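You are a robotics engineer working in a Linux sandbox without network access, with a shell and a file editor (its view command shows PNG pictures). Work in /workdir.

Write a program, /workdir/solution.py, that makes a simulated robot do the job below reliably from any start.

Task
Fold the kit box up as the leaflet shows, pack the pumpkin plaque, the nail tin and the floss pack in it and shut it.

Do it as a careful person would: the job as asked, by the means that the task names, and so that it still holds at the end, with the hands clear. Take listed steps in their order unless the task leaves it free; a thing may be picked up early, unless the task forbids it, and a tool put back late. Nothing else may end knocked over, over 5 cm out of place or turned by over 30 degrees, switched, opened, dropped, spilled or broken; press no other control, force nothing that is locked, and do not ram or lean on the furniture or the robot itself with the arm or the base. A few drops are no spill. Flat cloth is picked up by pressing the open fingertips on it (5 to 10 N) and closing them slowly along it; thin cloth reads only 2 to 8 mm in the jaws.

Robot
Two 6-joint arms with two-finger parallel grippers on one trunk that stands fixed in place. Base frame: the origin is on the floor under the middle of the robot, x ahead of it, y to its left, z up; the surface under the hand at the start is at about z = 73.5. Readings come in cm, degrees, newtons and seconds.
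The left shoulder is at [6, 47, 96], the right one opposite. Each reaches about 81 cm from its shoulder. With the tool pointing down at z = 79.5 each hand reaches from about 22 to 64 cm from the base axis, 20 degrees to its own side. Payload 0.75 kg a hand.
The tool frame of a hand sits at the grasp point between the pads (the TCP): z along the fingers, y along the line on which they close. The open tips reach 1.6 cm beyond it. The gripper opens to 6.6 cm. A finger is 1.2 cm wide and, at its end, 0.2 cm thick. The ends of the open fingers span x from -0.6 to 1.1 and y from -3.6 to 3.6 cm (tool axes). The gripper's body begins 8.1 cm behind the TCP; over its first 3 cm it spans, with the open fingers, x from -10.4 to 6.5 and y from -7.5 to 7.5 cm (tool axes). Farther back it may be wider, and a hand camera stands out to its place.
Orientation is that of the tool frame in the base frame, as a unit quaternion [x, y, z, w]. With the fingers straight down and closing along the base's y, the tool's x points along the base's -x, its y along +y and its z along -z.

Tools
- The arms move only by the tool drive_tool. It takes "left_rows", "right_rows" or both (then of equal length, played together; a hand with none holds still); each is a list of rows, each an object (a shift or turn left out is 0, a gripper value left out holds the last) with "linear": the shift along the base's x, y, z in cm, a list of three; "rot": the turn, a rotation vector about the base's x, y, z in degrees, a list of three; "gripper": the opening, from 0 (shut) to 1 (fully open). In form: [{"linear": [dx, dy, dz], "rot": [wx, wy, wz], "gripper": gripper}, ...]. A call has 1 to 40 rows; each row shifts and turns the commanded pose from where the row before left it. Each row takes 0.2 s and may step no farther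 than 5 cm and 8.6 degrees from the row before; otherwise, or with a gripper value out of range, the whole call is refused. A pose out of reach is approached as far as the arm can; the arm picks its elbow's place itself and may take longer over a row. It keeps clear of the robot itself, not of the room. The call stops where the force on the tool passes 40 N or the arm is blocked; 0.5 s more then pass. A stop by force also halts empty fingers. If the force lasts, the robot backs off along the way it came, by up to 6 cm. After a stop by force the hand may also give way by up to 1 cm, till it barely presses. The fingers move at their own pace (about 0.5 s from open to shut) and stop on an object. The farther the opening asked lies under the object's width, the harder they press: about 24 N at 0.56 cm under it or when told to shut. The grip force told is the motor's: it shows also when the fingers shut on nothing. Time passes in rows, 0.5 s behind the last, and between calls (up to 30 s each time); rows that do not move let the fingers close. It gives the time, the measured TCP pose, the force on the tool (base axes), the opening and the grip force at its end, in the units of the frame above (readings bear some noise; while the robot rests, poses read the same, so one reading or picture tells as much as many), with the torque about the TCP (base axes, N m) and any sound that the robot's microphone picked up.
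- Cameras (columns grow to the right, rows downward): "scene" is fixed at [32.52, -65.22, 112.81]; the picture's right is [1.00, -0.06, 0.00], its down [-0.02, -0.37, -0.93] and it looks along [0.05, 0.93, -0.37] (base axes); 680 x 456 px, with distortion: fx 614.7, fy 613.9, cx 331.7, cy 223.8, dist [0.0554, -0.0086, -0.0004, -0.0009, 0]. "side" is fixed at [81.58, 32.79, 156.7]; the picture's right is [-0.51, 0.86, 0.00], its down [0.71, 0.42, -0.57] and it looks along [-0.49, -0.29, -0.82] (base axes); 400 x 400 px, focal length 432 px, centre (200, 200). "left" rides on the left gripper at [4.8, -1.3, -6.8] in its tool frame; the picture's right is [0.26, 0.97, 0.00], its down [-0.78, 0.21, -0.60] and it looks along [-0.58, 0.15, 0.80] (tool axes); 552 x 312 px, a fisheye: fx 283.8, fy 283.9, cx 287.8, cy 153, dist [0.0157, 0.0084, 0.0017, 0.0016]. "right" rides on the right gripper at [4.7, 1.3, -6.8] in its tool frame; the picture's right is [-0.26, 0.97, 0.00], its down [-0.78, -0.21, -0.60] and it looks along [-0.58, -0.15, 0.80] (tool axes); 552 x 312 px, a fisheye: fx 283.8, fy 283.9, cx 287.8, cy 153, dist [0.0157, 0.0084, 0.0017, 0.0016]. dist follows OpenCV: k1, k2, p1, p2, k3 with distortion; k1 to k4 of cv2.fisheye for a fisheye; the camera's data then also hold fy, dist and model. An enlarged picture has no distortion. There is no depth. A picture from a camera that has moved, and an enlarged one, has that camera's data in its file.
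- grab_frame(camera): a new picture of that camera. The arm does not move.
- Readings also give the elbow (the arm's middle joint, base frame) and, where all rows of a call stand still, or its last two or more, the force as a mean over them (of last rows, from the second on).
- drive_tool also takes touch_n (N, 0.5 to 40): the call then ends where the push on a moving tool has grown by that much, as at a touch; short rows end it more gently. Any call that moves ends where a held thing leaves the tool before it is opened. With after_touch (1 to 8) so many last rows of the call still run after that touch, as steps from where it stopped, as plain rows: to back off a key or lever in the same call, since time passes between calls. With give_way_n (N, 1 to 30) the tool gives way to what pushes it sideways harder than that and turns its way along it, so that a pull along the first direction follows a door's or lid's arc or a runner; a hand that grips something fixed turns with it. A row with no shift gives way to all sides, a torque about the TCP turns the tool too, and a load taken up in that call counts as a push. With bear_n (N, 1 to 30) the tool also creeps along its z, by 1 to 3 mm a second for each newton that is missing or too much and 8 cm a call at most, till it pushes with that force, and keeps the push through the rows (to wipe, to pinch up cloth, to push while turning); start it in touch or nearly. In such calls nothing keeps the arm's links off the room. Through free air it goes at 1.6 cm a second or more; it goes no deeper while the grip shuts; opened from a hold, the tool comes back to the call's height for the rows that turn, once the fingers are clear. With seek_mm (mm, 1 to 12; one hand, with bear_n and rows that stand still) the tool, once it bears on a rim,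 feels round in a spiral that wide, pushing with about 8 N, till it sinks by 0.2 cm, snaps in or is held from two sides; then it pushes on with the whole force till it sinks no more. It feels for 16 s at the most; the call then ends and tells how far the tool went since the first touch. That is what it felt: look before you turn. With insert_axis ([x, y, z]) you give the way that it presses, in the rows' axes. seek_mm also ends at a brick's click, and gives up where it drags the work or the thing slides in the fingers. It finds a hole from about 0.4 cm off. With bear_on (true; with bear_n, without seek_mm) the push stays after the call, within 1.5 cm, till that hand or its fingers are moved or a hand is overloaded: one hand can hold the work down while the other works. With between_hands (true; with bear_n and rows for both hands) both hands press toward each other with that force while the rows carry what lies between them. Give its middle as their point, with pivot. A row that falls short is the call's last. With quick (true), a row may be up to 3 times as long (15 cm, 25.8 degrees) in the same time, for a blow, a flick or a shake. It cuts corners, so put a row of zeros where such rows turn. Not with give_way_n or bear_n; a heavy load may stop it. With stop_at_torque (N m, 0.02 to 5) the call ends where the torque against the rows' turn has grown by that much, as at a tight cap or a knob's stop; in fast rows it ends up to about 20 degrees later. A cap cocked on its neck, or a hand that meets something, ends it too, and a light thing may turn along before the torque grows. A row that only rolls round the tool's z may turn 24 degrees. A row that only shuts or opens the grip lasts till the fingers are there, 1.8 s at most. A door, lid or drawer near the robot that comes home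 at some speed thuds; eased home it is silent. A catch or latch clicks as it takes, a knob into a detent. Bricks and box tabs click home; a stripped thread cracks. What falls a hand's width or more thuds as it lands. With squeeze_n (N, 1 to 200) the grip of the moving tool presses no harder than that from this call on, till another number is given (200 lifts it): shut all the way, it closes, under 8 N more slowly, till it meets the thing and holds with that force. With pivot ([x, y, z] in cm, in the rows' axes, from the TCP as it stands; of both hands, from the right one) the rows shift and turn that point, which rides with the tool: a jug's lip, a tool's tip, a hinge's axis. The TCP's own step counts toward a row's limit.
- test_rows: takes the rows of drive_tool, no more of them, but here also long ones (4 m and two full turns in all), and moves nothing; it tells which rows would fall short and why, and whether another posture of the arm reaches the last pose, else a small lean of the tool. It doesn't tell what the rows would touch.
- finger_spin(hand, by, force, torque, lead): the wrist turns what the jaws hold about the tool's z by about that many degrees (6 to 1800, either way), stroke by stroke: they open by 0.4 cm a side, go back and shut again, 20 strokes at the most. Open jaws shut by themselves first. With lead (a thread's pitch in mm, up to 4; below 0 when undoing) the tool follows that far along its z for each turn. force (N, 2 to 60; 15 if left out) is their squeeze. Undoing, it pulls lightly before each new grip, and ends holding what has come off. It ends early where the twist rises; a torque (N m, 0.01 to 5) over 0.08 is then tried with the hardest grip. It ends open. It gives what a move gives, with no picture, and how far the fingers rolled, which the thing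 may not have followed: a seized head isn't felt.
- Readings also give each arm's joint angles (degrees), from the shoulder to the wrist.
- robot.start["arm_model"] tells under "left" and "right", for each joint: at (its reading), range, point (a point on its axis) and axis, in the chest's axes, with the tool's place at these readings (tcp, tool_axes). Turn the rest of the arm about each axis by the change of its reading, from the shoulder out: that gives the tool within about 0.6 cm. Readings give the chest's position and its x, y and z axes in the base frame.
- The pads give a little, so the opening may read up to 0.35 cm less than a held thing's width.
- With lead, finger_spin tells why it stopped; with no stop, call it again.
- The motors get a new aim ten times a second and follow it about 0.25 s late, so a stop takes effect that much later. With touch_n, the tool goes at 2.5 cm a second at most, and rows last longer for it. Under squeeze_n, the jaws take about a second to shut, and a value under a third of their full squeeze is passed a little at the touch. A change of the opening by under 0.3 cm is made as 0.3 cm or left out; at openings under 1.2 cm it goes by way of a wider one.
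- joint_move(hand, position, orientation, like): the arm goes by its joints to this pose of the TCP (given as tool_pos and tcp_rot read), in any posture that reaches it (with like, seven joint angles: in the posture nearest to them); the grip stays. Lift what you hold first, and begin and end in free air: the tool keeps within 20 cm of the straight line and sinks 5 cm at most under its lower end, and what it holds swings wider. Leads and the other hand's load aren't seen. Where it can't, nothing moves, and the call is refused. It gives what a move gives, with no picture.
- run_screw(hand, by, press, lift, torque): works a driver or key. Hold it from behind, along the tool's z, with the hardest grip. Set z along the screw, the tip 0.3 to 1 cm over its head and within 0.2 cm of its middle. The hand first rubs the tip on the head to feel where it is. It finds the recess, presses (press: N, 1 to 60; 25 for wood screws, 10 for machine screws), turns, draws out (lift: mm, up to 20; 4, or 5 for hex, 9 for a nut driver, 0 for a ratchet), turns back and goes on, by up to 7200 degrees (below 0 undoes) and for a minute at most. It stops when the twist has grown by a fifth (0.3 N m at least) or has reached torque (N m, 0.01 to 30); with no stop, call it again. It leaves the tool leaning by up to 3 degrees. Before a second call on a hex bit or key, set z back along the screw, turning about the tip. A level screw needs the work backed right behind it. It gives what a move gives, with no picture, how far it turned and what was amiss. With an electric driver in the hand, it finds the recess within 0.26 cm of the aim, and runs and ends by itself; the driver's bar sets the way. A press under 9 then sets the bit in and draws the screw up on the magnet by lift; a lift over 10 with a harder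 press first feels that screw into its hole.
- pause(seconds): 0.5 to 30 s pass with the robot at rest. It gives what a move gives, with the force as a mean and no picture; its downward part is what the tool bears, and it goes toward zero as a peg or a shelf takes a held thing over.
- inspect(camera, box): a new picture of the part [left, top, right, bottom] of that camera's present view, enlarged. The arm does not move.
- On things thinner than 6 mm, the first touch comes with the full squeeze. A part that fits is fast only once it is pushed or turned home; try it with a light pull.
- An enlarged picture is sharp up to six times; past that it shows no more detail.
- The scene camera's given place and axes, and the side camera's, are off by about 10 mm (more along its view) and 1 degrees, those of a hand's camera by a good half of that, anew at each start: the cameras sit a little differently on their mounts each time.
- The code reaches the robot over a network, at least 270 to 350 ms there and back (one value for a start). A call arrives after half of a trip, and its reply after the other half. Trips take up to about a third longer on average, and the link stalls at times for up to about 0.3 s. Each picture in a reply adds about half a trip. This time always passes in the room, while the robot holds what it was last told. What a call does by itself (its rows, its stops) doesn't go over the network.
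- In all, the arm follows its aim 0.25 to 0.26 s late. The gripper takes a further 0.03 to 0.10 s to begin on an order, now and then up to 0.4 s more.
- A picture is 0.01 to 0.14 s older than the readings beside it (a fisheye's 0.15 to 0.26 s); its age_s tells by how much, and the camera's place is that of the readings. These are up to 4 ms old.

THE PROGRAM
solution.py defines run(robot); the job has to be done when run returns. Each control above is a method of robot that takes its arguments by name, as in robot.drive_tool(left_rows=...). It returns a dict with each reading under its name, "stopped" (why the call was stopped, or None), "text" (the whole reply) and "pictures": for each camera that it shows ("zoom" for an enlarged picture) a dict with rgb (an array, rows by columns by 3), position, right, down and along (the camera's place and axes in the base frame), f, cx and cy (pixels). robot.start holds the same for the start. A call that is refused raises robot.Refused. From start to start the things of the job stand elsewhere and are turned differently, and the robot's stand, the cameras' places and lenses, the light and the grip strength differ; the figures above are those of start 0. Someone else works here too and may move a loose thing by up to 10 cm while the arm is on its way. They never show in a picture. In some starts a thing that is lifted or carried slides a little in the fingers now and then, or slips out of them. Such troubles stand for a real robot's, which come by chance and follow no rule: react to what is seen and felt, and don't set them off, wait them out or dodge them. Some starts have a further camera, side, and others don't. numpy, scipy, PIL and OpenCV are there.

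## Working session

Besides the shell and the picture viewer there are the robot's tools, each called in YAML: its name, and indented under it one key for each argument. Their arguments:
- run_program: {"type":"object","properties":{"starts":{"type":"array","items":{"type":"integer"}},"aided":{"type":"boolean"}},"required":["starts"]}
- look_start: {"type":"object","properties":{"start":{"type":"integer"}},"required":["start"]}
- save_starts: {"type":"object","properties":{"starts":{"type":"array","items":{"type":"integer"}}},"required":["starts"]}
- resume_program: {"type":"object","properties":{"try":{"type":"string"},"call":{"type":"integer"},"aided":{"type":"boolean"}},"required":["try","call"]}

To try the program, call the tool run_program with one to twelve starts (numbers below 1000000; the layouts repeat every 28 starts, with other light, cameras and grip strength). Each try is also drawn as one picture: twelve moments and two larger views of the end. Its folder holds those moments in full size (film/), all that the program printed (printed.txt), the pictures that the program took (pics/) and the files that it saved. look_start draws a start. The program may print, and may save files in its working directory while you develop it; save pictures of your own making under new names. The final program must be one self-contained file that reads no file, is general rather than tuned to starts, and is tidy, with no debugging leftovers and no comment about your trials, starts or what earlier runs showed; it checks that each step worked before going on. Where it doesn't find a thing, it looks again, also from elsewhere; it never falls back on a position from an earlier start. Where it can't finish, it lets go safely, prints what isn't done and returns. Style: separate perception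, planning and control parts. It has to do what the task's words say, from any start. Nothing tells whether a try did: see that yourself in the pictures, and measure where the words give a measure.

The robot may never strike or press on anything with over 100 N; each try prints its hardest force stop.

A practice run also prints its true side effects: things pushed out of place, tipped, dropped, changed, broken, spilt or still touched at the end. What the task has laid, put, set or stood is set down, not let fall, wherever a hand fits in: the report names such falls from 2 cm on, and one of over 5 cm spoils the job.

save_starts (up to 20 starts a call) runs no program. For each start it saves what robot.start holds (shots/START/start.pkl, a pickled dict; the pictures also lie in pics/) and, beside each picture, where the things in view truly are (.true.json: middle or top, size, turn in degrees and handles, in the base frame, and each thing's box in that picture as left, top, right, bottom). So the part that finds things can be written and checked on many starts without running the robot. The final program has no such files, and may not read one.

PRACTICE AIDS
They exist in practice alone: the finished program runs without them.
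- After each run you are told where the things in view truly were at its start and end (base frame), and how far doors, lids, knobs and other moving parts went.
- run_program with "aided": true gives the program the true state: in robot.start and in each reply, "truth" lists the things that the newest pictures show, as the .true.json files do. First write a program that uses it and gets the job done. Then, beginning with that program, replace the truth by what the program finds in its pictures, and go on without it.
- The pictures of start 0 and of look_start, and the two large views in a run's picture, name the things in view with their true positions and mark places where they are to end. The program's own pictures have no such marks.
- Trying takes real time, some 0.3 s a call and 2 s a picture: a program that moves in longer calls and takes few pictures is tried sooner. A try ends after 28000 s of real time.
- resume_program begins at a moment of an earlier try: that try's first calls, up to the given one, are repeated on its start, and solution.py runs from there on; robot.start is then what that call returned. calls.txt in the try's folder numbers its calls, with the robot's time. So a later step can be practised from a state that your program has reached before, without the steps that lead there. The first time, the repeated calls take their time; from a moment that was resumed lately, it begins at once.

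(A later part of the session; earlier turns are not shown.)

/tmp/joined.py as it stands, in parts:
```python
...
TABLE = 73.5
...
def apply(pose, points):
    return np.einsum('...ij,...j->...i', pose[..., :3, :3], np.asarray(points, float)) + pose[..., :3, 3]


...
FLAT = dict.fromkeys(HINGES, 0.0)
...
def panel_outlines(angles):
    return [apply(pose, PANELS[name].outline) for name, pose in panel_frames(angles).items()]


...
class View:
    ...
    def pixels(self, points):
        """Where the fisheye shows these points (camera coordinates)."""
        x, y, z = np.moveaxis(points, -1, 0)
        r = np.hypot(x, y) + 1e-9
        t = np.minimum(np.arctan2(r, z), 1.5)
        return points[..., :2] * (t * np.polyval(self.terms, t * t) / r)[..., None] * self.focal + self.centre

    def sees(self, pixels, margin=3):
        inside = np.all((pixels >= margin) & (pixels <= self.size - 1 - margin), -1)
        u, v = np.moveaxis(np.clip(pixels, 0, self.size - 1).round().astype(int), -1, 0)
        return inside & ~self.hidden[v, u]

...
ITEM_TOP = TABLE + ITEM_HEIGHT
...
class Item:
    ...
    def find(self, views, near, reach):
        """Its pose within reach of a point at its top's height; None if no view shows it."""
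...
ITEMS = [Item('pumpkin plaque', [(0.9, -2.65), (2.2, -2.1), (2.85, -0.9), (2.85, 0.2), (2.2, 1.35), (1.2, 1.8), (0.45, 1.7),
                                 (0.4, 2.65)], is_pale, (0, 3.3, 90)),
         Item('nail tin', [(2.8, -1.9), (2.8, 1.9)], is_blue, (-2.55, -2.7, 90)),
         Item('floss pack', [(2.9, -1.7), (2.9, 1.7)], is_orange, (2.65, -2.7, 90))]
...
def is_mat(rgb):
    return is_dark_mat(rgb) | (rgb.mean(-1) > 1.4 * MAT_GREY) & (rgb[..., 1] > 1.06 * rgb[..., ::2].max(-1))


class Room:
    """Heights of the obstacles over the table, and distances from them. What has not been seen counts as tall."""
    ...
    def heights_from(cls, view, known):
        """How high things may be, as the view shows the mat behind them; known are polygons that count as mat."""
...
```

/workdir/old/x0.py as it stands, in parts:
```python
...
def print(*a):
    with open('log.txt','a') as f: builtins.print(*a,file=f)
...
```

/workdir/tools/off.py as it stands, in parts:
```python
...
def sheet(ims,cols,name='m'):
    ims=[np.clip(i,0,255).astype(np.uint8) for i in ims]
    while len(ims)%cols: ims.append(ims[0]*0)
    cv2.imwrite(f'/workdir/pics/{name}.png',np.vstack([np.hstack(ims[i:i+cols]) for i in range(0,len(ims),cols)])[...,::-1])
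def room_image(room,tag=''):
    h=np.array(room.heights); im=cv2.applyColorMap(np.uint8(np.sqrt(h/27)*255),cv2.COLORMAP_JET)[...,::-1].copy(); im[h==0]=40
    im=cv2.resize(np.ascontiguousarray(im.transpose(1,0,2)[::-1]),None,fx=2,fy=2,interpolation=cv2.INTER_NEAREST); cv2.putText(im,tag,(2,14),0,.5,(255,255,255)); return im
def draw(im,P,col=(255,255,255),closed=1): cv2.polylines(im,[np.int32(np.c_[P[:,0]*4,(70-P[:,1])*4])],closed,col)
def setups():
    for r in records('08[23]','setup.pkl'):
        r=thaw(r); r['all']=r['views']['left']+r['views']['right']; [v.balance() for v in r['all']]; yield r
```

```bash
cd /workdir && cat src/h_ctrl.py src/i_crew.py src/j_look.py src/k_job.py
```

```text
# ================================================================ control
class Trouble(Exception):
    """A step did not go as planned."""


class Link:
    """The robot, with its newest readings and the number of clicks heard."""

    def __init__(self, robot):
        self.robot, self.readings, self.clicks = robot, robot.start, 0

    def call(self, tool, **arguments):
        try:
            self.readings = getattr(self.robot, tool)(**arguments)
        except self.robot.Refused as refusal:
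            raise Trouble(f'{tool} was refused: {refusal}') from None
        self.clicks += self.readings['text'].count('click')
        return self.readings

    def drive(self, ways, carrying=False, **options):
        """Drive each arm through its way, a row for each step; gives the number of rows that were done."""
        reply = self.call('drive_tool', **{arm.side + '_rows': list(map(arm.row, way)) for arm, way in ways.items()},
                          **options)
        stop = reply['stopped'] or next((reply[key] for key in reply if 'out of reach' in key), None)
        if not stop:
            return max(map(len, ways.values()))
        for arm in ways:
            arm.restart(arm.told_pose())
        let_go = re.search(r'row (\d+).*held thing', str(stop))
        if let_go and not carrying:
            return max(int(let_go[1]) - 1, 1)
        raise Trouble(f'a move fell short: {stop}')


class Arm:
    """Drives one hand to true poses, making up for calibration, sag, friction and the joints' softness.

    Steps are given in the frame 'base'.
    """
    STIFFNESS = np.array([0.75, 5, 4, 1, 2, 0.5])
    FRICTION = np.array([0.02, 0.75, 0.38, 0.1, 0.2, 0.1])

    def __init__(self, link, side):
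        self.link, self.side, self.base, self.squeeze = link, side, np.eye(4), 200
        self.view = View(link.robot.start['pictures'][side])
        self.calibration = Calibration(side, inv(self.told_pose()) @ self.view.told)
        self.restart(self.told_pose())

    def reading(self, name):
        return np.array(self.link.readings[f'{self.side}_{name}'], float)

    def told_pose(self):
        return frame(Rotation.from_quat(self.reading('tcp_rot')).as_matrix(), self.reading('tool_pos')) @ ENDS

    def pose(self):
        return self.calibration.hand(joint_angles(self.side, self.told_pose()))

    def aim(self):
        return self.calibration.hand(self.q)

    def opening(self):
        return float(self.reading('grip_width'))

    def force(self):
        """The force that the world exerts on the hand."""
        return self.reading('mean force' if f'{self.side}_mean force' in self.link.readings else 'ft_force')

    def torque_about(self, point):
        """The world's torque on the hand (N m, in the axes of base) about a point given in the hand's frame."""
        lever = self.told_pose()[:3, :3] @ (-ENDS[:3, 3] - point) / 100
        return (self.reading('ft_torque') + np.cross(lever, self.reading('ft_force'))) @ self.base[:3, :3]

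    def look(self, margin=5):
        picture = self.link.robot.grab_frame(camera=self.side)['pictures'][self.side]
        self.view = self.calibration.place_camera(View(picture, self.opening()), margin)
        self.view.balance()
        return self.view

    def restart(self, sent):
        """Go on from where the hand is, with this as the pose that the motors were last given."""
        self.sent, self.q = sent, joint_angles(self.side, self.told_pose())
        self.drag, self.strain, self.push, self.excess = np.zeros(6), np.zeros(6), np.zeros(3), 0.0

    def command(self, q):
        friction = self.FRICTION * self.drag * np.interp(norm(self.push), (0, 10), (1, 0.45))
        return links(self.side, q - sag(q, 1.22, 0.42) - (0, 0, 0, 0, 0.08, 0) + friction + self.strain)[2]

    def resync(self):
        """In free air: give the motors an absolute pose, so that their aim is known exactly."""
        self.restart(self.sent)
        tcp = self.command(self.q) @ inv(ENDS)
        self.link.call('joint_move', hand=self.side, position=tcp[:3, 3].tolist(),
                       orientation=Rotation.from_matrix(tcp[:3, :3]).as_quat().tolist(),
                       like=self.reading('joint angles').tolist())
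        self.sent = tcp @ ENDS

    def trim(self):
        """In free air: take what is left of the tracking error into the next rows."""
        self.sent, self.excess = self.command(joint_angles(self.side, self.told_pose())), 0.0

    def row(self, step):
        q, push = self.calibration.readings(self.base @ step.pose), self.base[:3, :3] @ step.push
        axes, points, hand = links(self.side, q)
        strain = np.sum(axes * np.cross(apply(hand, step.at) - points, push), 1) / 100 / self.STIFFNESS
        self.drag = np.clip(self.drag + (q - self.q + 0.3 * (strain - self.strain)) / 0.06, -1, 1)
        self.q, self.strain, self.push = q, strain, push
        before, after = self.sent @ inv(ENDS), self.command(q) @ inv(ENDS)
        shift, swing = (after - before)[:3, 3], rotvec(after[:3, :3] @ before[:3, :3].T)
        share = 1 / max(norm(shift) / 4.9, norm(swing) / 8.5, 1)
        self.sent = frame(turn(swing, share) @ before[:3, :3], before[:3, 3] + share * shift) @ ENDS
        row = {'linear': (share * shift).tolist(), 'rot': (share * swing).tolist()}
        return row if step.opening is None else {**row, 'gripper': float(np.clip(step.opening / OPEN, 0, 1))}

    def move(self, *steps, speed=2.5, spin=6.0, rest=0, squeeze=None, **options):
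        """Go straight through the steps (speed in cm and spin in degrees a row), then rest for so many rows."""
        way, start, push = [], inv(self.base) @ self.aim(), self.push @ self.base[:3, :3]
        for step in steps:
            swing = rotvec(step.pose[:3, :3] @ start[:3, :3].T)
            first, last = apply(start, step.at), apply(step.pose, step.at)
            joints = np.ptp(self.calibration.readings(self.base @ np.array([start, step.pose])), axis=0).max()
            count = int(np.ceil(max(norm(last - first) / speed, norm(swing) / spin, min(joints, 90) / (1.5 * spin),
                                    norm(step.push - push) / 8, 0.5) - 0.01))
            for part in np.arange(1, count + 1) / count:
                axes = turn(swing, part) @ start[:3, :3]
                pose = frame(axes, first + part * (last - first) - axes @ step.at)
                way.append(step._replace(pose=pose, push=push + part * (step.push - push)))
            start, push = step.pose, step.push
        way += way[-1:] * rest
        if squeeze not in (None, self.squeeze):
            self.squeeze = options['squeeze_n'] = squeeze
        while way:
            way = way[self.link.drive({self: way[:40]}, **options):]

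    def bear(self, *steps, **options):
        """Move while pressing down; what the force then reads beyond the push is eased in later steps."""
        self.move(*[step._replace(push=step.push + self.excess * Z) for step in steps], **options)
        self.excess = np.clip(self.excess + 0.6 * (self.force() + steps[-1].push)[2], -7, 7)

    def follow(self, route, opening, **options):
        """Go along a route in free air; the fingers take the opening once the hand has risen."""
        self.base = np.eye(4)
        self.move(Step(route[0]), *[Step(pose, opening) for pose in route[1:]], speed=3.2, spin=7, rest=1, **options)


# ---------------------------------------------------------------- strokes carried out
def land(arm, stroke):
    arm.move(*stroke.entry, rest=1, squeeze=200)
    arm.trim()
    first = stroke.work[0]
    arm.bear(first._replace(push=0 * Z), first._replace(push=first.push / 2), speed=0.6)


def catch_edge(arm, crease, lean, press):
    """Rock the hand till its outer finger just touches the table, and take the flat card's edge with it."""
    def rock(by, tries, opening, force, done, rest=0):
        for n in range(1, tries + 1):
            arm.bear(crease.step(lean + n * by, opening, None, force), rest=rest)
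            if done(arm.torque_about(crease.step(0, arm.opening()).at) @ crease.frame[:3, 1]):
                break
        return lean + n * by

    lean = rock(-0.6, 10, OPEN, 0.7 * press, lambda load: load > 0.4, rest=1) + 0.5
    lean = rock(0.3, 4, OPEN, press, lambda load: load < 0.2)
    arm.bear(crease.step(lean, 6.3, 5.2, press), rest=5, squeeze=4)
    lean = rock(-0.4, 6, 6.3, press, lambda load: load > 0.5) + 2.5
    arm.bear(crease.step(lean, 6.3, None, press), spin=1)
    arm.bear(crease.step(lean, 6.3, None, press), rest=3, squeeze=12)


def roll_up(arm, stroke):
    crease, press = stroke.tool, norm(stroke.work[0].push)
    if stroke.kind == 'scoop':
        catch_edge(arm, crease, -1.2, press)
    else:
        arm.bear(stroke.work[0])
        arm.bear(crease.step(0, 6.0, 5.2, press), rest=4, squeeze=12)
    for lean in (5, 14, 24, 35, 46) if stroke.kind == 'scoop' else (14, 30, 46):
        arm.bear(crease.step(lean, arm.opening(), arm.opening() - 0.7, press), spin=2.5)
    arm.move(*crease.unwinding(46, arm.opening()))


def press_through(arm, stroke):
    pace = {'speed': 1.0, 'spin': 4.0} if stroke.kind == 'slide' else {}
    arm.bear(stroke.work[0])
    for n in range(1, len(stroke.work), 7):
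        arm.bear(*stroke.work[n:n + 7], rest=1, **pace)
    arm.move(*stroke.back)


class Crew:
    """Both arms. floor is the height over which a hand is clear of the box."""

    def __init__(self, link, arms, planner):
        self.link, self.arms, self.planner = link, arms, planner
        self.floor, self.parked = TABLE + 7.5, set()

    def travel(self, side, pose, opening=OPEN, beside=False, **options):
        """Take a hand to a pose; the other one gets out of the way first unless it is to work beside it."""
        if not beside:
            self.park(*set(SIGN) - {side})
        self.parked.discard(side)
        self.arms[side].follow(self.planner.route(side, pose, self.floor), opening, **options)

    def park(self, side):
        if side not in self.parked:
            self.travel(side, frame(downward(), (27, -42 * SIGN[side], TABLE + TALLEST + 2)), beside=True)
            self.parked.add(side)

    def enter(self, side, stroke, base, beside=False):
        self.travel(side, base @ stroke.entry[0].pose, stroke.opening, beside)
        self.arms[side].base = base
        return self.arms[side]

    def withdraw(self):
        """After a mishap: let go, back out along the fingers and find the arms' bearings again."""
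        for side in set(SIGN) - self.parked:
            arm = self.arms[side]
            arm.base = np.eye(4)
            for way in (-arm.pose()[:3, 2], Z, Z):
                try:
                    arm.restart(arm.told_pose())
                    arm.move(Step(shifted(arm.aim(), 0.2 * way), OPEN if arm.opening() > 0.15 else None), rest=3)
                    arm.move(Step(shifted(arm.aim(), np.clip(self.floor - lowest_point(arm.aim()), 1, 9) * way)), rest=1)
                    arm.resync()
                    break
                except Trouble:
                    continue

    def perform(self, stroke, base):
        """A stroke of the left hand alone."""
        arm = self.enter('left', stroke, base)
        land(arm, stroke)
        (press_through if stroke.tool is None else roll_up)(arm, stroke)

    def lock_front(self, pushing, raising, boxes):
        """Gives whether the tabs were heard to click."""
        left = self.enter('left', pushing, boxes['left'])
        land(left, pushing)
        left.bear(pushing.work[0])
        right = self.enter('right', raising, boxes['right'], beside=True)
        right.move(*raising.entry, rest=1, squeeze=200)
        right.trim()
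        clicks = self.link.clicks
        right.move(*raising.work, speed=0.8, rest=1)
        left.move(*pushing.tool, pushing.work[1], rest=1)
        left.trim()
        for step in pushing.work[2:]:
            if self.link.clicks == clicks:
                left.move(step, speed=0.6, rest=1)
        left.move(*pushing.back[:2])
        for step in raising.tool:
            right.bear(step, rest=2)
        left.move(*pushing.back[2:])
        right.move(*raising.back)
        return self.link.clicks > clicks

    def shut_lid(self, lifting, lowering, guiding, boxes):
        """lifting is None if the lid stands up already."""
        right = self.enter('right', guiding, boxes['right'])
        right.trim()
        right.move(*guiding.work, speed=0.8, rest=1, squeeze=200)
        if lifting:
            left = self.enter('left', lifting, boxes['left'], beside=True)
            left.trim()
            left.move(*lifting.entry, rest=1)
            left.move(lifting.work[0], rest=4, squeeze=15)
            if left.opening() > 1:
                raise Trouble('the wing was not grasped')
            left.move(*lifting.work, rest=1)
            left.move(*lifting.back)
        self.floor = TABLE + 24
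        left = self.enter('left', lowering, boxes['left'], beside=True)
        left.move(*lowering.entry, rest=1, squeeze=200)
        left.trim()
        left.move(*lowering.tool.before, speed=1.0, rest=1)
        right.move(*guiding.tool.before[:4], speed=1.0, rest=1)
        right.move(*guiding.tool.before[4:], speed=0.6, rest=1)
        self.link.drive({left: lowering.tool.lowering, right: guiding.tool.lowering})
        right.move(*guiding.tool.after[:3], speed=1.0)
        left.move(*lowering.tool.after, speed=0.6, rest=1)
        right.move(*guiding.tool.after[3:], speed=0.6, rest=2)
        left.move(*lowering.back)
        right.move(*guiding.back)

    def carry(self, haul, source):
        """Take an item from its pose to the haul's goal; the hand is above it already."""
        arm, width = self.arms[haul.side], haul.grasp.width
        source, goal = source @ haul.grasp.pose, haul.goal @ haul.grasp.pose

        def holds():
            return arm.opening() > width - 1.3

        def lower(pose, opening=None):
            arm.move(Step(shifted(pose, 2.2 * Z), opening), rest=1, speed=1.5)
            arm.trim()
            arm.move(Step(pose), speed=0.5, rest=1, touch_n=14)

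        def set_down(pose):
            arm.follow(self.planner.route(haul.side, shifted(pose, 6.3 * Z), TABLE + 6.7), None, carrying=True)
            if not holds():
                raise Trouble('the item slipped out')
            lower(pose)
            arm.move(Step(pose, arm.opening() + 0.9), rest=3)
            arm.move(Step(shifted(pose, ABOVE * Z)), speed=1.5)

        lower(source, min(width + 1.8, OPEN))
        arm.move(Step(source, 0), rest=5, squeeze=10)
        if not holds():
            raise Trouble('the item was not grasped')
        try:
            set_down(goal)
        except Trouble:
            if holds() and lowest_point(arm.pose()) > TABLE + 1.8:
                set_down(source)
            raise


# ================================================================ the job
class Lookout:
    """Moves the hands' cameras about, and keeps what is known of the box, the items and the room."""
    STATIONS = {'left': [(30, 12, 0, 22), (30, 34, 0, 22), (42, 24, 0, 0), (42, 4, 0, -8)],
                'right': [(28, -12, 0, 20), (42, -10, 0, 0)]}
    ATTITUDES = {'left': [(0, 20, 0), (60, 20, 80), (0, 35, 90), (0, 15, -90), (-90, 30, 0), (-90, 30, 180),
                          (-170, 20, 170)],
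                 'right': [(0, 25, -90), (50, 5, -120), (90, 25, -120), (140, 15, 180), (90, 10, 0), (-30, 35, -120)]}
    HAUNTS = [(28, -14), (42, -16), (54, -6), (52, 10), (36, 2), (28, 14), (42, 26)]

    def __init__(self, crew):
        self.crew, self.arms, self.planner = crew, crew.arms, crew.planner
        self.box, self.angles = lying((35, 15, 0), BOX_LEVEL), dict(FLAT)

    def believe(self, box, angles):
        self.box, self.angles = box, angles
        self.crew.floor = TABLE + max(np.vstack(panel_outlines(angles))[:, 2].max(), 5) + 2.5

    def look_from(self, side, pose, margin=5):
        self.crew.travel(side, pose)
        return self.arms[side].look(margin)

    def survey(self, side):
        """Pictures of the table from above all that stands on it."""
        poses = [frame(downward(yaw, lean), (x, y, TABLE + TALLEST + 2)) for x, y, yaw, lean in self.STATIONS[side]]
        return [self.look_from(side, self.planner.nearest_clear(side, pose), 30) for pose in poses]

    def calibrate(self, side, target):
        """Find the errors of an arm and its camera from pictures of the flat blank; gives these, and its pose."""
        arm, box, sightings, views = self.arms[side], self.box, [], []
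        for attitude in self.ATTITUDES[side]:
            pose = self.planner.viewpoint(side, apply(box, target), downward(*attitude), 25 if views else 31)
            views.append(self.look_from(side, self.planner.nearest_clear(side, pose), 30))
            guess, _ = locate_box(views[-1:], box, FLAT, 4, 9)
            fit = fit_rims(views[-1:], guess, FLAT, [1.5] * 3 + [4] * 3, {}, 30 if len(sightings) < 3 else 20)
            if fit.share > 0.7 and fit.count > 70:
                sightings.append(arm.calibration.sighting(views[-1], fit))
                arm.calibration, box, _ = arm.calibration.refined(sightings, box)
        if len(sightings) < 4:
            raise Trouble(f'the {side} camera saw too little of the blank')
        fingers = copy.copy(views[0])
        fingers.rgb = np.percentile([view.rgb for view in views], 85, axis=0).astype(np.float32)
        arm.calibration, box, _ = arm.calibration.refined(sightings, box, fingers)
        return views, box

    def map_room(self, views, witnesses):
        """Map the obstacles; space counts as free where so many views show it to be."""
        known = [apply(self.box, outline) for outline in panel_outlines(self.angles)]
        known += [apply(pose, face) for item, pose in self.planner.items.items() for face in item.faces]
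        heights = [Room.heights_from(view, known) for side in views for view in views[side]]
        self.planner.room = Room(np.sort(heights, 0)[witnesses - 1])

    def set_up(self):
        views = {'left': self.survey('left')}
        self.box, _ = locate_box(views['left'], find_blank(views['left']), FLAT, 2, 6)
        self.map_room(views, 1)
        more, self.box = self.calibrate('left', (0, 2, 0))
        views['left'] = [self.arms['left'].calibration.place_camera(view, 8) for view in views['left'] + more]
        views['right'] = self.survey('right')
        self.map_room(views, 1)
        more, seen = self.calibrate('right', (0, -8, 0))
        right = self.arms['right']
        right.calibration = right.calibration.anchored(self.box @ inv(seen))
        views['right'] = [right.calibration.place_camera(view, 8) for view in views['right'] + more]
        self.map_room(views, 2)
        for item in ITEMS:
            pose = item.find(views['left'] + views['right'], (40, 0, ITEM_TOP), 32)
            self.planner.items[item] = self.search(item, self.box) if pose is None else pose
        self.map_room(views, 2)

    def observe(self, ranges, side='left'):
        """Find the box's pose anew, and the angles of the hinges in ranges, which may stand anywhere in theirs."""
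        views, hinges, found = [], list(ranges), False
        frames = panel_frames(self.angles)
        target = np.mean([apply(frames[name], PANELS[name].outline).mean(0) for name in hinges or ['base']], 0) * 0.6
        for attempt in range(4):
            lost = bool(views) and not found
            pose = self.planner.outlook(side, apply(self.box, target), 28 + 6 * lost, self.crew.floor, views,
                                        lambda view: doubt_left(views + [view], self.box, self.angles, hinges))
            views.append(self.look_from(side, pose))
            fit, lead = track_box(views, self.box, self.angles, ranges, *((15, 45) if lost else (4, 15)))
            found = fit.share > 0.6 and fit.count > 50
            if found:
                self.believe(fit.box, fit.angles)
                if lead > 6 and doubt_left(views, self.box, self.angles, hinges) < 4 + 1.5 * len(hinges) or attempt > 1:
                    return
            elif lost:
                ranges = {**{name: (angle - 40, angle + 20) for name, angle in self.angles.items() if angle > 10}, **ranges}
        raise Trouble('the box is not as expected')

    def spot(self, item, near, taken=()):
        """Look for an item near a point, with the nearer hand; gives its pose or None, and the view."""
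        side = min(SIGN, key=lambda side: norm(shoulder(side) - near) + 6 * SIGN[side])
        pose = self.planner.outlook(side, near, 26, self.crew.floor, taken, lambda view: 4 * view.camera[2, 2])
        view = self.look_from(side, pose)
        return item.find([view], near, 14), view

    def search(self, item, last):
        """Look for an item where it was last, then all over the table."""
        haunts = sorted(([x, y, ITEM_TOP] for x, y in self.HAUNTS), key=lambda point: norm(point - last[:3, 3]))
        views = []
        for near in np.array([(*last[:2, 3], ITEM_TOP)] * 2 + haunts * 2):
            pose, view = self.spot(item, near, views)
            views.append(view)
            if pose is not None and (norm(pose[:3, 3] - near) < 6 or (pose := self.spot(item, pose[:3, 3])[0]) is not None):
                return pose
        raise Trouble(f'the {item.name} was not found')

    def confirm(self, item, haul):
        """Look at an item from above its grasp, and note its pose; gives whether the haul still fits it."""
        before = self.planner.items[item]
        view = self.look_from(haul.side, shifted(before @ haul.grasp.pose, ABOVE * Z))
        pose = item.find([view], before[:3, 3], 3)
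        if pose is None:
            self.planner.items[item] = self.search(item, before)
            return False
        self.planner.items[item] = pose = pose @ frame(turn(Z, 180 * (pose[:3, 0] @ before[:3, 0] < 0)))
        return norm(place_of(inv(before) @ pose) / (1.5, 1.5, 15)) < 1


class Job:
    """The steps of the job. Each looks at what it has achieved, and is tried again until its aim is met."""

    def __init__(self, robot):
        link = Link(robot)
        self.arms = {side: Arm(link, side) for side in SIGN}
        self.planner = Planner(self.arms)
        self.crew = Crew(link, self.arms, self.planner)
        self.lookout = Lookout(self.crew)
        self.locked, self.packed, self.shut = False, [], False

    @property
    def angles(self):
        return self.lookout.angles

    def attempt(self, action, *arguments):
        """Gives the action's result, or None once the hands are clear again if it went wrong."""
        try:
            return action(*arguments)
        except Trouble:
            self.crew.withdraw()

    def observe(self, ranges, side='left'):
        try:
            self.lookout.observe(ranges, side)
        except Trouble:
            self.crew.withdraw()
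            self.lookout.observe(ranges, side)

    def around(self, hinges, below, above):
        return {name: (self.angles[name] - below, self.angles[name] + above) for name in hinges}

    def make_room(self, needs, later=(), enough=0.7):
        """Slide the box to where the hands can do what is needed, and its hinges can take the later states."""
        for _ in range(3):
            states = [self.angles] + [{**self.angles, **state} for state in later]
            fitness = self.planner.fitness(self.lookout.box, needs, states)
            if fitness > enough:
                return
            stroke, goal, better = self.planner.sliding(self.lookout.box, states, needs, (0, 20 if self.packed else 0))
            if better < fitness + 0.5:
                return
            self.attempt(self.crew.perform, stroke, np.eye(4))
            self.lookout.box = goal
            self.observe({})

    def choose(self, side, strokes):
        return self.planner.best(side, strokes, self.lookout.box)

    def sight_box(self, ranges):
        """The box's pose as each hand sees it."""
        self.observe({}, 'right')
        right = self.lookout.box
        self.observe(ranges)
        return {'left': self.lookout.box, 'right': right}

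    def bend(self, hinge, wanted, least, tries=8):
        """Fold a hinge stroke by stroke till it stays at the wanted angle, or gains no more beyond the least one."""
        for _ in range(tries):
            before = self.angles[hinge]
            if before >= wanted:
                return
            strokes = [folding_stroke(hinge, self.angles, flip) for flip in FLIPS]
            self.make_room([('left', strokes)])
            stroke = self.choose('left', strokes)
            self.attempt(self.crew.perform, stroke, self.lookout.box)
            ranges = self.around([PANELS[hinge].parent], 26, 10) if hinge in EARS else {}
            ranges[hinge] = (max(before - 16, -10), max(before, stroke.outcome) + 22)
            self.angles[hinge] = stroke.outcome
            self.observe(ranges)
            if least <= self.angles[hinge] < before + 2:
                return
        if self.angles[hinge] < least:
            raise Trouble(f'the {hinge} does not stay folded')

    def lock_front(self):
        needs = [('left', [pushing_inner_wall(flip) for flip in FLIPS]),
                 ('right', [raising_front(self.angles, flip) for flip in FLIPS])]
        self.make_room(needs, enough=1.2)
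        boxes = self.sight_box({})
        clicked = self.attempt(self.crew.lock_front, *[self.choose(*need) for need in needs], boxes)
        if clicked:
            self.angles.update(front=90, top=90, inner=90, **dict.fromkeys(SIDES + EARS[::2], 90))
            self.observe(self.around(['front'], 60, 4))
            self.locked = self.angles['front'] > 82
        if not self.locked:
            self.angles.update(front=50, top=20, inner=50)
            self.observe({'front': (0, 94), 'inner': (10, 120), **self.around(SIDES, 26, 6)})

    def fold_tray(self):
        for side in SIDES:
            self.bend(side, 80, 70)
        self.bend('inner', 26, 20)
        for _ in range(4):
            for ear in EARS:
                self.bend(PANELS[ear].parent, 66, 55, 3)
                self.bend(ear, 86, 78)
            for side in SIDES:
                self.bend(side, 83, 76, 3)
            self.lock_front()
            if self.locked:
                return
        raise Trouble('the front wall does not lock')

    def fold_lid(self):
        for wing in WINGS:
            self.bend(wing, 89, 82)
        self.bend('flap', 52, 44)

    def pack(self, item):
        for _ in range(8):
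            pose = inv(self.lookout.box) @ self.planner.items[item]
            if room_inside(item, pose) > 0 and norm((pose - item.slot)[:2, 3]) < 0.9:
                self.packed.append(item)
                return
            self.make_room([('left', setting_down(item))])
            self.attempt(self.haul, item)
        raise Trouble(f'the {item.name} does not get into the box')

    def haul(self, item):
        haul = self.planner.haul(item, self.lookout.box)
        if room_inside(item, inv(self.lookout.box) @ haul.goal) > -2:
            slot = inv(self.lookout.box) @ haul.goal
            self.observe({}, haul.side)
            haul = haul._replace(goal=self.lookout.box @ slot)
        if self.lookout.confirm(item, haul):
            self.attempt(self.crew.carry, haul, self.planner.items[item])
            self.planner.items[item] = self.lookout.search(item, haul.goal)

    def shut_lid(self):
        self.planner.items.clear()
        for _ in range(4):
            back, lid = self.angles['back'], self.angles['lid']
            needs = [('left', [lowering_lid(max(back, 44), lid, flip) for flip in FLIPS]),
                     ('right', [guiding_flap(self.angles['flap'], flip) for flip in FLIPS])]
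            if back < 30:
                needs.append(('left', [lifting_lid(wing, self.angles, flip) for wing in WINGS for flip in FLIPS]))
                self.make_room(needs, [{'back': angle} for angle in (12, 25, 45, 90)], 1.0)
            boxes = self.sight_box({})
            lowering, guiding, *lifting = [self.choose(*need) for need in needs]
            self.attempt(self.crew.shut_lid, lifting[0] if lifting else None, lowering, guiding, boxes)
            self.angles.update(back=90, lid=90)
            self.observe({'back': (0, 94), 'lid': (0, 98)})
            self.shut = abs(self.angles['back'] + self.angles['lid'] - 180) < 7
            if self.shut:
                return
        raise Trouble('the lid does not stay shut')

    def set_up(self):
        for arm in self.arms.values():
            arm.resync()
        self.lookout.set_up()

    def work(self):
        if not self.locked:
            self.fold_tray()
        self.fold_lid()
        for item in ITEMS:
            if item not in self.packed:
                self.pack(item)
        self.shut_lid()

    def left_undone(self):
        return (['folding the box'] * (not self.locked) + [f'packing the {item.name}' for item in ITEMS
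                                                           if item not in self.packed] + ['shutting it'] * (not self.shut))


def run(robot):
    job = Job(robot)
    try:
        job.set_up()
        job.work()
    except Trouble as trouble:
        job.crew.withdraw()
        print(f'Stopped: {trouble}. Not done: {", ".join(job.left_undone())}.')
    for side in SIGN:
        job.attempt(job.crew.park, side)
```

```bash
cd /workdir && cat tools/mk.py tools/e.py tools/dev.py tools/off.py tools/py tools/lg tools/lay.py
```

```text
# mk.py [run call]: joins src + dev + tools/e.py into solution.py, optionally with the state saved at that call; mk.py final: src only
import sys,glob,base64,pickle,zlib
src=''.join(open(f).read() for f in sorted(glob.glob('/workdir/src/*.py')))
state=''
if len(sys.argv)>2:
    f=glob.glob(f'/workdir/runs/{sys.argv[1]}*/states.pkl')[0]; found=[]
    with open(f,'rb') as h:
        while h.peek(1): found.append(pickle.load(h))
    st=[s for s in found if s['n']<=int(sys.argv[2])][-1]; state=base64.b64encode(zlib.compress(pickle.dumps(st))).decode(); print(f.split('/')[-2],'call',st['n'])
s=src if sys.argv[1:]==['final'] else src+open('/workdir/tools/dev.py').read()+f'\nSTATE = {state!r}\n'+open('/workdir/tools/e.py').read()
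compile(s,'solution.py','exec'); open('/workdir/solution.py','w').write(s)
# ---- logging
def T(h):
    t = true_angles(2); return round(t[h]) if h in t else '?'
def job_state(job):
    return dict(arms={s: {k: v for k, v in a.__dict__.items() if k not in ('link', 'view')} for s, a in job.arms.items()}, box=job.lookout.box, angles=dict(job.angles), room=job.planner.room,
                items={i.name: p for i, p in job.planner.items.items()}, floor=job.crew.floor, parked=set(job.crew.parked), locked=job.locked, packed=[i.name for i in job.packed], M=DEV.get('M'))
def restore(job, st):
    st = thaw(st); by = {i.name: i for i in ITEMS}; DEV['n'] = st['n']; DEV['M'] = st['M']; DEV['truth'] = st['truth']
    for s, a in job.arms.items(): a.__dict__.update(st['arms'][s]); a.view.hide_fingers(a.calibration.lens, OPEN, 5)
    job.lookout.box, job.lookout.angles, job.planner.room = st['box'], st['angles'], st['room']; job.planner.items = {by[k]: p for k, p in st['items'].items()}
    job.crew.floor, job.crew.parked, job.locked, job.packed = st['floor'], st['parked'], st['locked'], [by[k] for k in st['packed']]
def save(job): record('states.pkl', **job_state(job))
def err(pose, name='kit box'):
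    e = place_of(DEV['M'] @ pose) - true_place(name); e[2] = (e[2] + 90) % 180 - 90; return e
def after_setup(r, job):
    DEV['M'] = lying(true_place(), BOX_LEVEL) @ inv(job.lookout.box) if 'kit box' in DEV['truth'] else np.eye(4)
    note('SETUP', place_of(job.lookout.box), *[err(p, i.name) for i, p in job.planner.items.items()], f"{_time.time()-DEV['t0']:.0f}s")
def after_track(r, views, guess, angles, ranges, *a):
    DEV['fits'] = DEV.get('fits', []) + [f'{r[0].share:.2f}/{r[0].count}/{min(r[1], 99):.0f}']
    record('views.pkl', view=views[-1], nth=len(views), guess=guess, angles=dict(angles), ranges=ranges, args=a, M=DEV['M'], fit=r[0].angles)
def after_observe(r, look, ranges, side='left'):
    t = true_angles(1); off = [f'{short(h)}{look.angles[h]:.0f}/{t[h]:.0f}' for h in t if h not in ranges and abs(look.angles[h] - t[h]) > 6]
    note(DEV.pop('did', side), *[f'{short(h)}={look.angles[h]:.0f}/{T(h)}' for h in ranges], 'e', err(look.box), *DEV.pop('fits', []), *(['OFF'] + off if off else []))
def before_perform(crew, stroke, base):
    m = crew.planner.margins('left', [stroke], base)[0]; DEV['did'] = f"{stroke.kind}{len(stroke.work)} m{m:.1f}" + (f' {place_of(JOB.lookout.box).round()}' if stroke.kind == 'slide' else '')
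wrap(Job, 'set_up', after=after_setup); wrap(None, 'track_box', after=after_track); wrap(Lookout, 'observe', after=after_observe); wrap(Crew, 'perform', before=before_perform)
wrap(Planner, 'sliding', after=lambda r, p, box, states, needs, spot: note('place', place_of(r[1]), p.fitness(box, needs, states), '->', r[2]))
wrap(Planner, 'haul', after=lambda r, p, item, box: note('haul', item.name, r.side, r.margin, 'w', r.grasp.width, 'lean', np.degrees(np.arccos(-r.grasp.pose[2, 2])), place_of(p.items[item]), '->', place_of(r.goal)))
wrap(Item, 'find', after=lambda r, item, views, *a: 'M' in DEV and (record('finds.pkl', view=views[-1], name=item.name, args=a, M=DEV['M']), note('find', item.name, None if r is None else err(r, item.name), '' if r is None else item.shown(views[-1], r))))
wrap(Crew, 'withdraw', before=lambda c: note('WITHDRAW', repr(sys.exc_info()[1])[:150]))
wrap(Job, 'make_room', before=lambda job, *a, **k: save(job))
wrap(Planner, 'route', after=lambda r, p, side, *a: p.margin(side, np.array(r)[1:-1], least_bend=0) < -.5 and note('route', side, p.margin(side, np.array(r)[:, None], least_bend=0)))
def run(robot):
    global JOB
    job = JOB = Job(Counted(robot))
    try:
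        if STATE: restore(job, pickle.loads(zlib.decompress(base64.b64decode(STATE))))
        else: job.set_up()
        experiment(job); note('DONE', f"{_time.time()-DEV['t0']:.0f}s")
    except Exception as e:
        note('FAIL', repr(e)[:300], [(f.name, f.lineno) for f in traceback.extract_tb(e.__traceback__)][1:]); job.crew.withdraw()
    for side in SIGN: job.attempt(job.crew.park, side)
def experiment(job): job.work()


# ======== development wrapper
import sys, pickle, base64, builtins, traceback, zlib, time as _time
np.set_printoptions(precision=2, suppress=True, linewidth=200)
DEV = {'n': 0, 'truth': {}, 't0': _time.time()}
TRUE_NAMES = {'front wall': 'front', 'wall top': 'top', 'inner wall': 'inner', 'back wall': 'back', 'lid flap': 'flap', 'left lid wing': 'left wing', 'right lid wing': 'right wing'}
def true_angles(age=1): return {TRUE_NAMES.get(k[8:], k[8:]): t['now'] for k, t in DEV['truth'].items() if 'now' in t and t['n'] >= DEV['n'] - age}
def true_place(name='kit box'):
    t = DEV['truth'].get(name); return np.r_[t['centre'][:2], t['yaw']] if t else np.full(3, np.nan)
def short(h): return ''.join(w[0] for w in h.split()) if ' ' in h else h[:2]
def fmt(x):
    if isinstance(x, (float, np.floating)): return f'{x:.1f}'
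    if isinstance(x, np.ndarray): return '[' + ' '.join(f'{v:.1f}' for v in x.ravel()) + ']'
    return x
def note(*a):
    with open('log.txt', 'a') as f: builtins.print(DEV['n'], *map(fmt, a), file=f)
class Counted:
    def __init__(s, r): s.r = r; s.start = r.start; s.Refused = r.Refused
    def __getattr__(s, k):
        def f(**kw):
            r = getattr(s.r, k)(**kw); DEV['n'] += 1
            for t in r.get('truth', []): DEV['truth'][t['name']] = {**t, 'n': DEV['n']}
            for key in r:
                if 'sound' in key or 'heard' in key: note('SOUND', r[key])
            if r.get('stopped'): note('STOP', r['stopped'][:110])
            return r
        return f
def wrap(owner, name, after=None, before=None):
    get, put = (globals().__getitem__, globals().__setitem__) if owner is None else (lambda n: getattr(owner, n), lambda n, v: setattr(owner, n, v))
    f = get(name)
    def g(*a, **k):
        if before: before(*a, **k)
        r = f(*a, **k)
        if after: after(r, *a, **k)
        return r
    put(name, g)
def freeze(x):
    if isinstance(x, View): return ('View!', {**x.__dict__, 'rgb': x.rgb.astype(np.uint8), 'hidden': np.packbits(x.hidden), 'fingers': np.packbits(x.fingers)})
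    if isinstance(x, Room): return ('Room!', np.array(x.heights, np.float16))
    if isinstance(x, Calibration): return ('Cal!', (x.side, x.told_lens, x.errors, x.anchor))
    if isinstance(x, dict): return {k: freeze(v) for k, v in x.items()}
    if isinstance(x, list): return [freeze(v) for v in x]
    return x
def thaw(x):
    if isinstance(x, tuple) and len(x) == 2 and isinstance(x[0], str) and x[0].endswith('!'):
        if x[0] == 'Room!': return Room(x[1].astype(float))
        if x[0] == 'Cal!': return Calibration(*x[1])
        v = View.__new__(View); v.__dict__.update(x[1]); v.rgb = v.rgb.astype(np.float32); h, w = v.rgb.shape[:2]
        v.hidden, v.fingers = (np.unpackbits(m)[:h*w].reshape(h, w) > 0 for m in (v.hidden, v.fingers)); return v
    if isinstance(x, dict): return {k: thaw(v) for k, v in x.items()}
    if isinstance(x, list): return [thaw(v) for v in x]
    return x
def record(file, **things):
    with open(file, 'ab') as f: pickle.dump(freeze(dict(n=DEV['n'], truth=dict(DEV['truth']), **things)), f)
# offline helper: from off import *
import sys,glob,pickle,time,json
sys.path.insert(0,'/workdir/tools')
_src=''.join(open(f).read() for f in sorted(glob.glob('/workdir/src/*.py')))+open('/workdir/tools/dev.py').read()
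open('/tmp/joined.py','w').write(_src); exec(compile(_src,'/tmp/joined.py','exec'))
def records(run,file):
    for f in sorted(glob.glob(f'/workdir/runs/{run}*/{file}')):
        with open(f,'rb') as h:
            while h.peek(1):
                r=pickle.load(h); r['run']=f.split('/')[-2]; yield r
def sheet(ims,cols,name='m'):
    ims=[np.clip(i,0,255).astype(np.uint8) for i in ims]
    while len(ims)%cols: ims.append(ims[0]*0)
    cv2.imwrite(f'/workdir/pics/{name}.png',np.vstack([np.hstack(ims[i:i+cols]) for i in range(0,len(ims),cols)])[...,::-1])
def room_image(room,tag=''):
    h=np.array(room.heights); im=cv2.applyColorMap(np.uint8(np.sqrt(h/27)*255),cv2.COLORMAP_JET)[...,::-1].copy(); im[h==0]=40
    im=cv2.resize(np.ascontiguousarray(im.transpose(1,0,2)[::-1]),None,fx=2,fy=2,interpolation=cv2.INTER_NEAREST); cv2.putText(im,tag,(2,14),0,.5,(255,255,255)); return im
def draw(im,P,col=(255,255,255),closed=1): cv2.polylines(im,[np.int32(np.c_[P[:,0]*4,(70-P[:,1])*4])],closed,col)
def setups():
    for r in records('08[23]','setup.pkl'):
        r=thaw(r); r['all']=r['views']['left']+r['views']['right']; [v.balance() for v in r['all']]; yield r
#!/bin/bash
# runs a script (file or stdin) with tools/off.py loaded; removes the old montage first
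rm -f /workdir/pics/m.png; cd /workdir; PYTHONPATH=/workdir/tools:$PYTHONPATH exec python3 -c "from off import *; exec(compile(open(sys.argv[1]).read() if len(sys.argv)>1 else sys.stdin.read(),'script','exec'))" "$@"
#!/bin/bash
# lg [n runs] [grep -v pattern] ; env Q = sed pattern of part names to drop
for d in $(ls -d /workdir/runs/* | tail -${1:-1}); do echo "== $(basename $d)"; grep -v "${2:-^$}" $d/log.txt | sed -E "s/np.float64//g; s/\[ */[/g; s/\. /  /g; s/\.\]/]/g; s/  */ /g; s/ (${Q:-zzz})=[-0-9?]*//g" | cut -c1-${W:-230}; done
import json,glob,pickle,numpy as np,cv2,sys
def proj(p,P):
    R=np.array([p['right'],p['down'],p['along']]); c=(P-np.array(p['position']))@R.T; z=np.maximum(c[...,2:],1e-3); xy=c[...,:2]/z
    r2=(xy**2).sum(-1,keepdims=True); k=list(p.get('dist',[0,0]))
    return xy*(1+k[0]*np.minimum(r2,1)+k[1]*np.minimum(r2,1)**2)*p['f']+[p['cx'],p['cy']]
def things(s):
    T={}
    for f in glob.glob(f'/workdir/shots/{s}/pics/*.true.json'):
        for t in json.load(open(f))['things']:
            if 'centre' in t: T[t['name'],tuple(t['centre'])]=t
    return list(T.values())
if __name__=='__main__':
  tiles=[]; k=3.4
  for s in range(28):
    d=pickle.load(open(f'shots/{s}/start.pkl','rb'))
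    Xg,Yg=np.meshgrid(10+np.arange(240)/k,72-np.arange(370)/k); P=np.stack([Xg,Yg,Xg*0+73.5],-1); im=np.zeros((370,240,3),np.uint8)
    for c in('scene','side'):
        if c not in d['pictures']: continue
        p=d['pictures'][c]; rgb=np.asarray(p['rgb']); uv=proj(p,P).astype(np.float32); w=cv2.remap(rgb,uv[...,0],uv[...,1],cv2.INTER_LINEAR)
        m=(uv>0).all(-1)&(uv<rgb.shape[1::-1]).all(-1)
        if c=='scene' or not (im.any(-1).mean()>.75): im[m]=w[m]
    im=im[...,::-1].copy(); px=lambda P:np.int32(np.c_[(P[:,0]-10)*k,(72-P[:,1])*k])
    for y in(0,20,40,60): cv2.polylines(im,[px(np.array([[10,y],[85,y]]))],0,(0,220,220))
    for x in(17,40,60): cv2.polylines(im,[px(np.array([[x,72],[x,-50]]))],0,(0,220,220))
    for t in things(s):
        n=t['name']; c=t['centre']
        if n=='string pin' or 'size' not in t: continue
        a=np.radians(t.get('yaw',0)); R=np.array([[np.cos(a),-np.sin(a)],[np.sin(a),np.cos(a)]]); w,h=np.array(t['size'][:2])/2
        P=np.array([[-w,-h],[w,-h],[w,h],[-w,h]])
        col=(0,0,255) if n in('nail tin','floss pack','pumpkin plaque') else (255,0,0)
        if n=='kit box': P=np.array([[-7,-19],[7,-19],[7.5,-13],[13,-13],[13,13],[11.7,25],[6,31.6],[-6,31.6],[-11.7,25],[-13,13],[-13,-13],[-7.5,-13]]); col=(0,120,200)
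        cv2.polylines(im,[px(P@R.T+c[:2])],1,col)
    cv2.putText(im,str(s),(2,15),0,.5,(0,255,0)); tiles.append(im)
  cv2.imwrite('pics/m.png',np.vstack([np.hstack(tiles[i:i+7]) for i in range(0,28,7)]))
```

```bash
cd /workdir && grep -n -A22 "def haul" old/use_c.py | cut -c1-220; ls runs | tail -8; ls runs/084_start19 runs/084_start19/pics | head -30; ls runs/084_start19/pics | wc -l; du -sh runs; df -h . | tail -1; nproc
```

```text
6:def haul(job, goal, h='left side'):
7-    a = job.left; goal = lying(*goal)
8-    G = lambda B, f, r=3.6: face_pose(B, job.angles, f[0], r, 3, f[1])
9-    room, f = max((a.leeway([G(job.box, f), G(goal, f)]), f) for f in [(h, s) for s in (1, -1) for h in ('left side', 'right side')])
10-    a.travel(G(job.box, f, 7), 3.4, floor=TABLE+10); a.trim(); a.move(Step(G(job.box, f)), rest=1); a.move(Step(G(job.box, f), 0), rest=4, squeeze=15)
11-    w = a.opening(); a.move(Step(G(goal, f)), rest=1, speed=1.5, spin=4); job.box = goal
12-    a.move(Step(G(goal, f), 3.0), rest=1); a.move(Step(G(goal, f, 8))); note('hauled', room, w)
13-def nudge(job, h, N=14):
14-    a = job.left; angle = job.angles[h]
15-    best = max((a.leeway([Crease(job.box, h, f).step(3.5, 0, 6).pose]), f) for f in (1, -1)); c = Crease(job.box, h, best[1]); inset = c.inset_for(angle)-.3
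16-    a.travel(c.step(inset, 0, OPEN, height=7).pose, OPEN, floor=TABLE+7); land(a, c, inset, 2, N)
17-    a.bear(c.step(inset, 2, OPEN, None, N), *[c.step(inset, 2, w, w, N) for w in np.linspace(OPEN, inset+.1, 5)], rest=1); note('nudge', best)
18-    a.move(*[c.step(inset, 2, w, w, N) for w in np.linspace(inset+.1, OPEN, 4)], c.step(inset, 2, OPEN), c.step(inset, 2, OPEN, height=7))
19-def crease_for(job, h, top=46):
20-    a = job.left
21-    room, f = max((a.leeway([Crease(job.box, h, f).step(1, l, 6).pose for l in (0, top/2, top)]), f) for f in (1, -1)); c = Crease(job.box, h, f)
22-    if h == 'inner': c.depth = 4.98
23-    c.room = room; return c
083_start10
083_start11
083_start19
083_start2
083_start6
084_start16
084_start19
084_start2
runs/084_start19:
calls.txt
film
film.png
log.txt
pics
printed.txt
solution.py
states.pkl
views.pkl

runs/084_start19/pics:
000_left.json
000_left.png
000_right.json
000_right.png
000_scene.json
000_scene.png
000_side.json
000_side.png
006_left.json
006_left.png
009_left.json
009_left.png
011_left.json
011_left.png
014_left.json
014_left.png
017_left.json
017_left.png
216
1.1G	runs
/dev/vda        252G  2.7G   79G   4% /
2
```

```bash
cd /workdir && cat > /tmp/s.py <<'E'
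ims=[]
for r in setups():
    print(r['run'], list(r.keys()), len(r['all']))
    box=r['box']; known=[apply(box,o) for o in panel_outlines(FLAT)]
    items={}
    for item in ITEMS:
        p=item.find(r['all'],(40,0,ITEM_TOP),32)
        if p is not None: known+=[apply(p,f) for f in item.faces]
    H=np.sort([Room.heights_from(v,known) for v in r['all']],0)
    for h in (H[1], ndimage.grey_opening(H[1],size=(6,6))):
        im=room_image(Room(h),r['run']); 
        for o in known: draw(im,o)
        ims.append(im[:,40:300])
    pickle.dump((H[:3],box),open('/tmp/H_%s.pkl'%r['run'],'wb'))
sheet(ims[0::2]+ims[1::2],len(ims)//2)
E
time tools/py /tmp/s.py
```

```text
082_start13 ['n', 'truth', 'views', 'box', 'mats', 'room', 'cals', 'run', 'all'] 19
083_start0 ['n', 'truth', 'views', 'box', 'mats', 'room', 'cals', 'run', 'all'] 19
083_start10 ['n', 'truth', 'views', 'box', 'mats', 'room', 'cals', 'run', 'all'] 19
083_start11 ['n', 'truth', 'views', 'box', 'mats', 'room', 'cals', 'run', 'all'] 19
083_start19 ['n', 'truth', 'views', 'box', 'mats', 'room', 'cals', 'run', 'all'] 19
083_start6 ['n', 'truth', 'views', 'box', 'mats', 'room', 'cals', 'run', 'all'] 19
real	0m41.576s
user	0m39.919s
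sys	0m1.332s
```

View /workdir/pics/m.png

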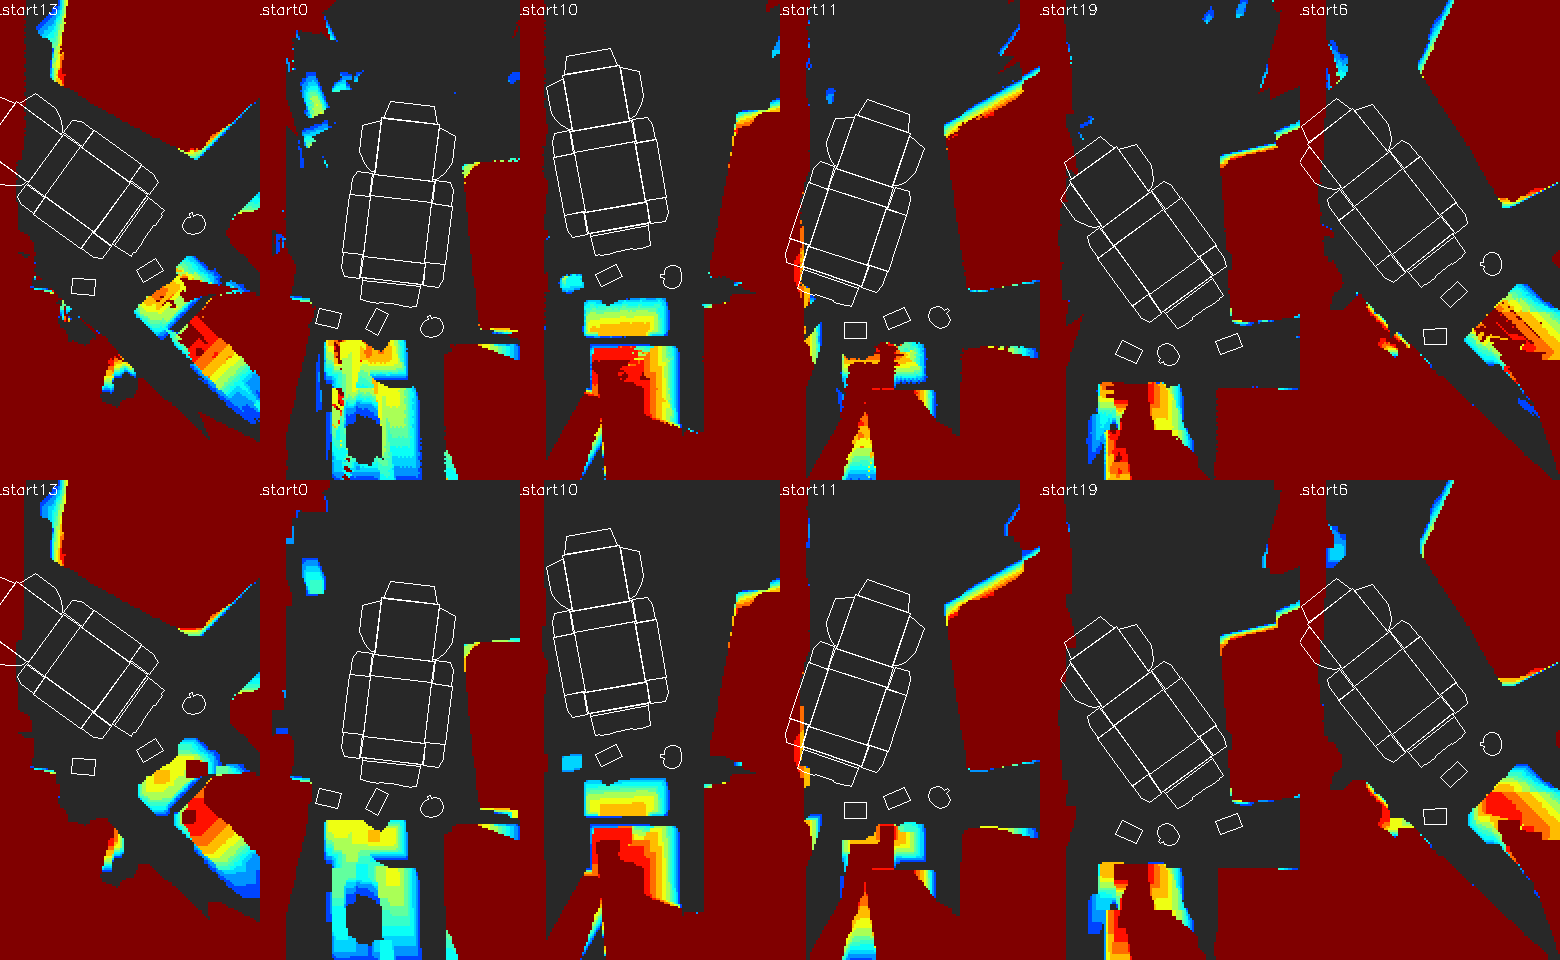

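```bash
cd /workdir && cat > /tmp/s.py <<'E'
ims=[]
for r in setups():
    if r['run'] not in('083_start0','083_start6'): continue
    P=np.array([23,46,TABLE]) if '0' == r['run'][-1] else np.array([19,52,TABLE])
    k=0
    for v in r['all']:
        px=v.pixels(apply(inv(v.camera),P))
        if v.sees(px) and k<3:
            k+=1; im=np.clip(v.rgb,0,255).astype(np.uint8).copy(); m=is_mat(cv2.blur(v.rgb,(3,3)))
            u,w=px.astype(int); print(r['run'],v.rgb[w,u].round())
            cv2.drawContours(im,cv2.findContours(np.uint8(m),cv2.RETR_LIST,cv2.CHAIN_APPROX_NONE)[0],-1,(255,0,255)); cv2.circle(im,(u,w),6,(255,0,0)); ims.append(im)
sheet(ims,3)
E
time tools/py /tmp/s.py
```

```text
083_start0 [140. 137. 136.]
083_start0 [125. 124. 121.]
083_start0 [140. 139. 139.]
083_start6 [115. 135. 105.]
083_start6 [ 97. 112.  85.]
083_start6 [ 97. 108.  85.]
real	0m8.867s
user	0m8.444s
sys	0m0.547s
```

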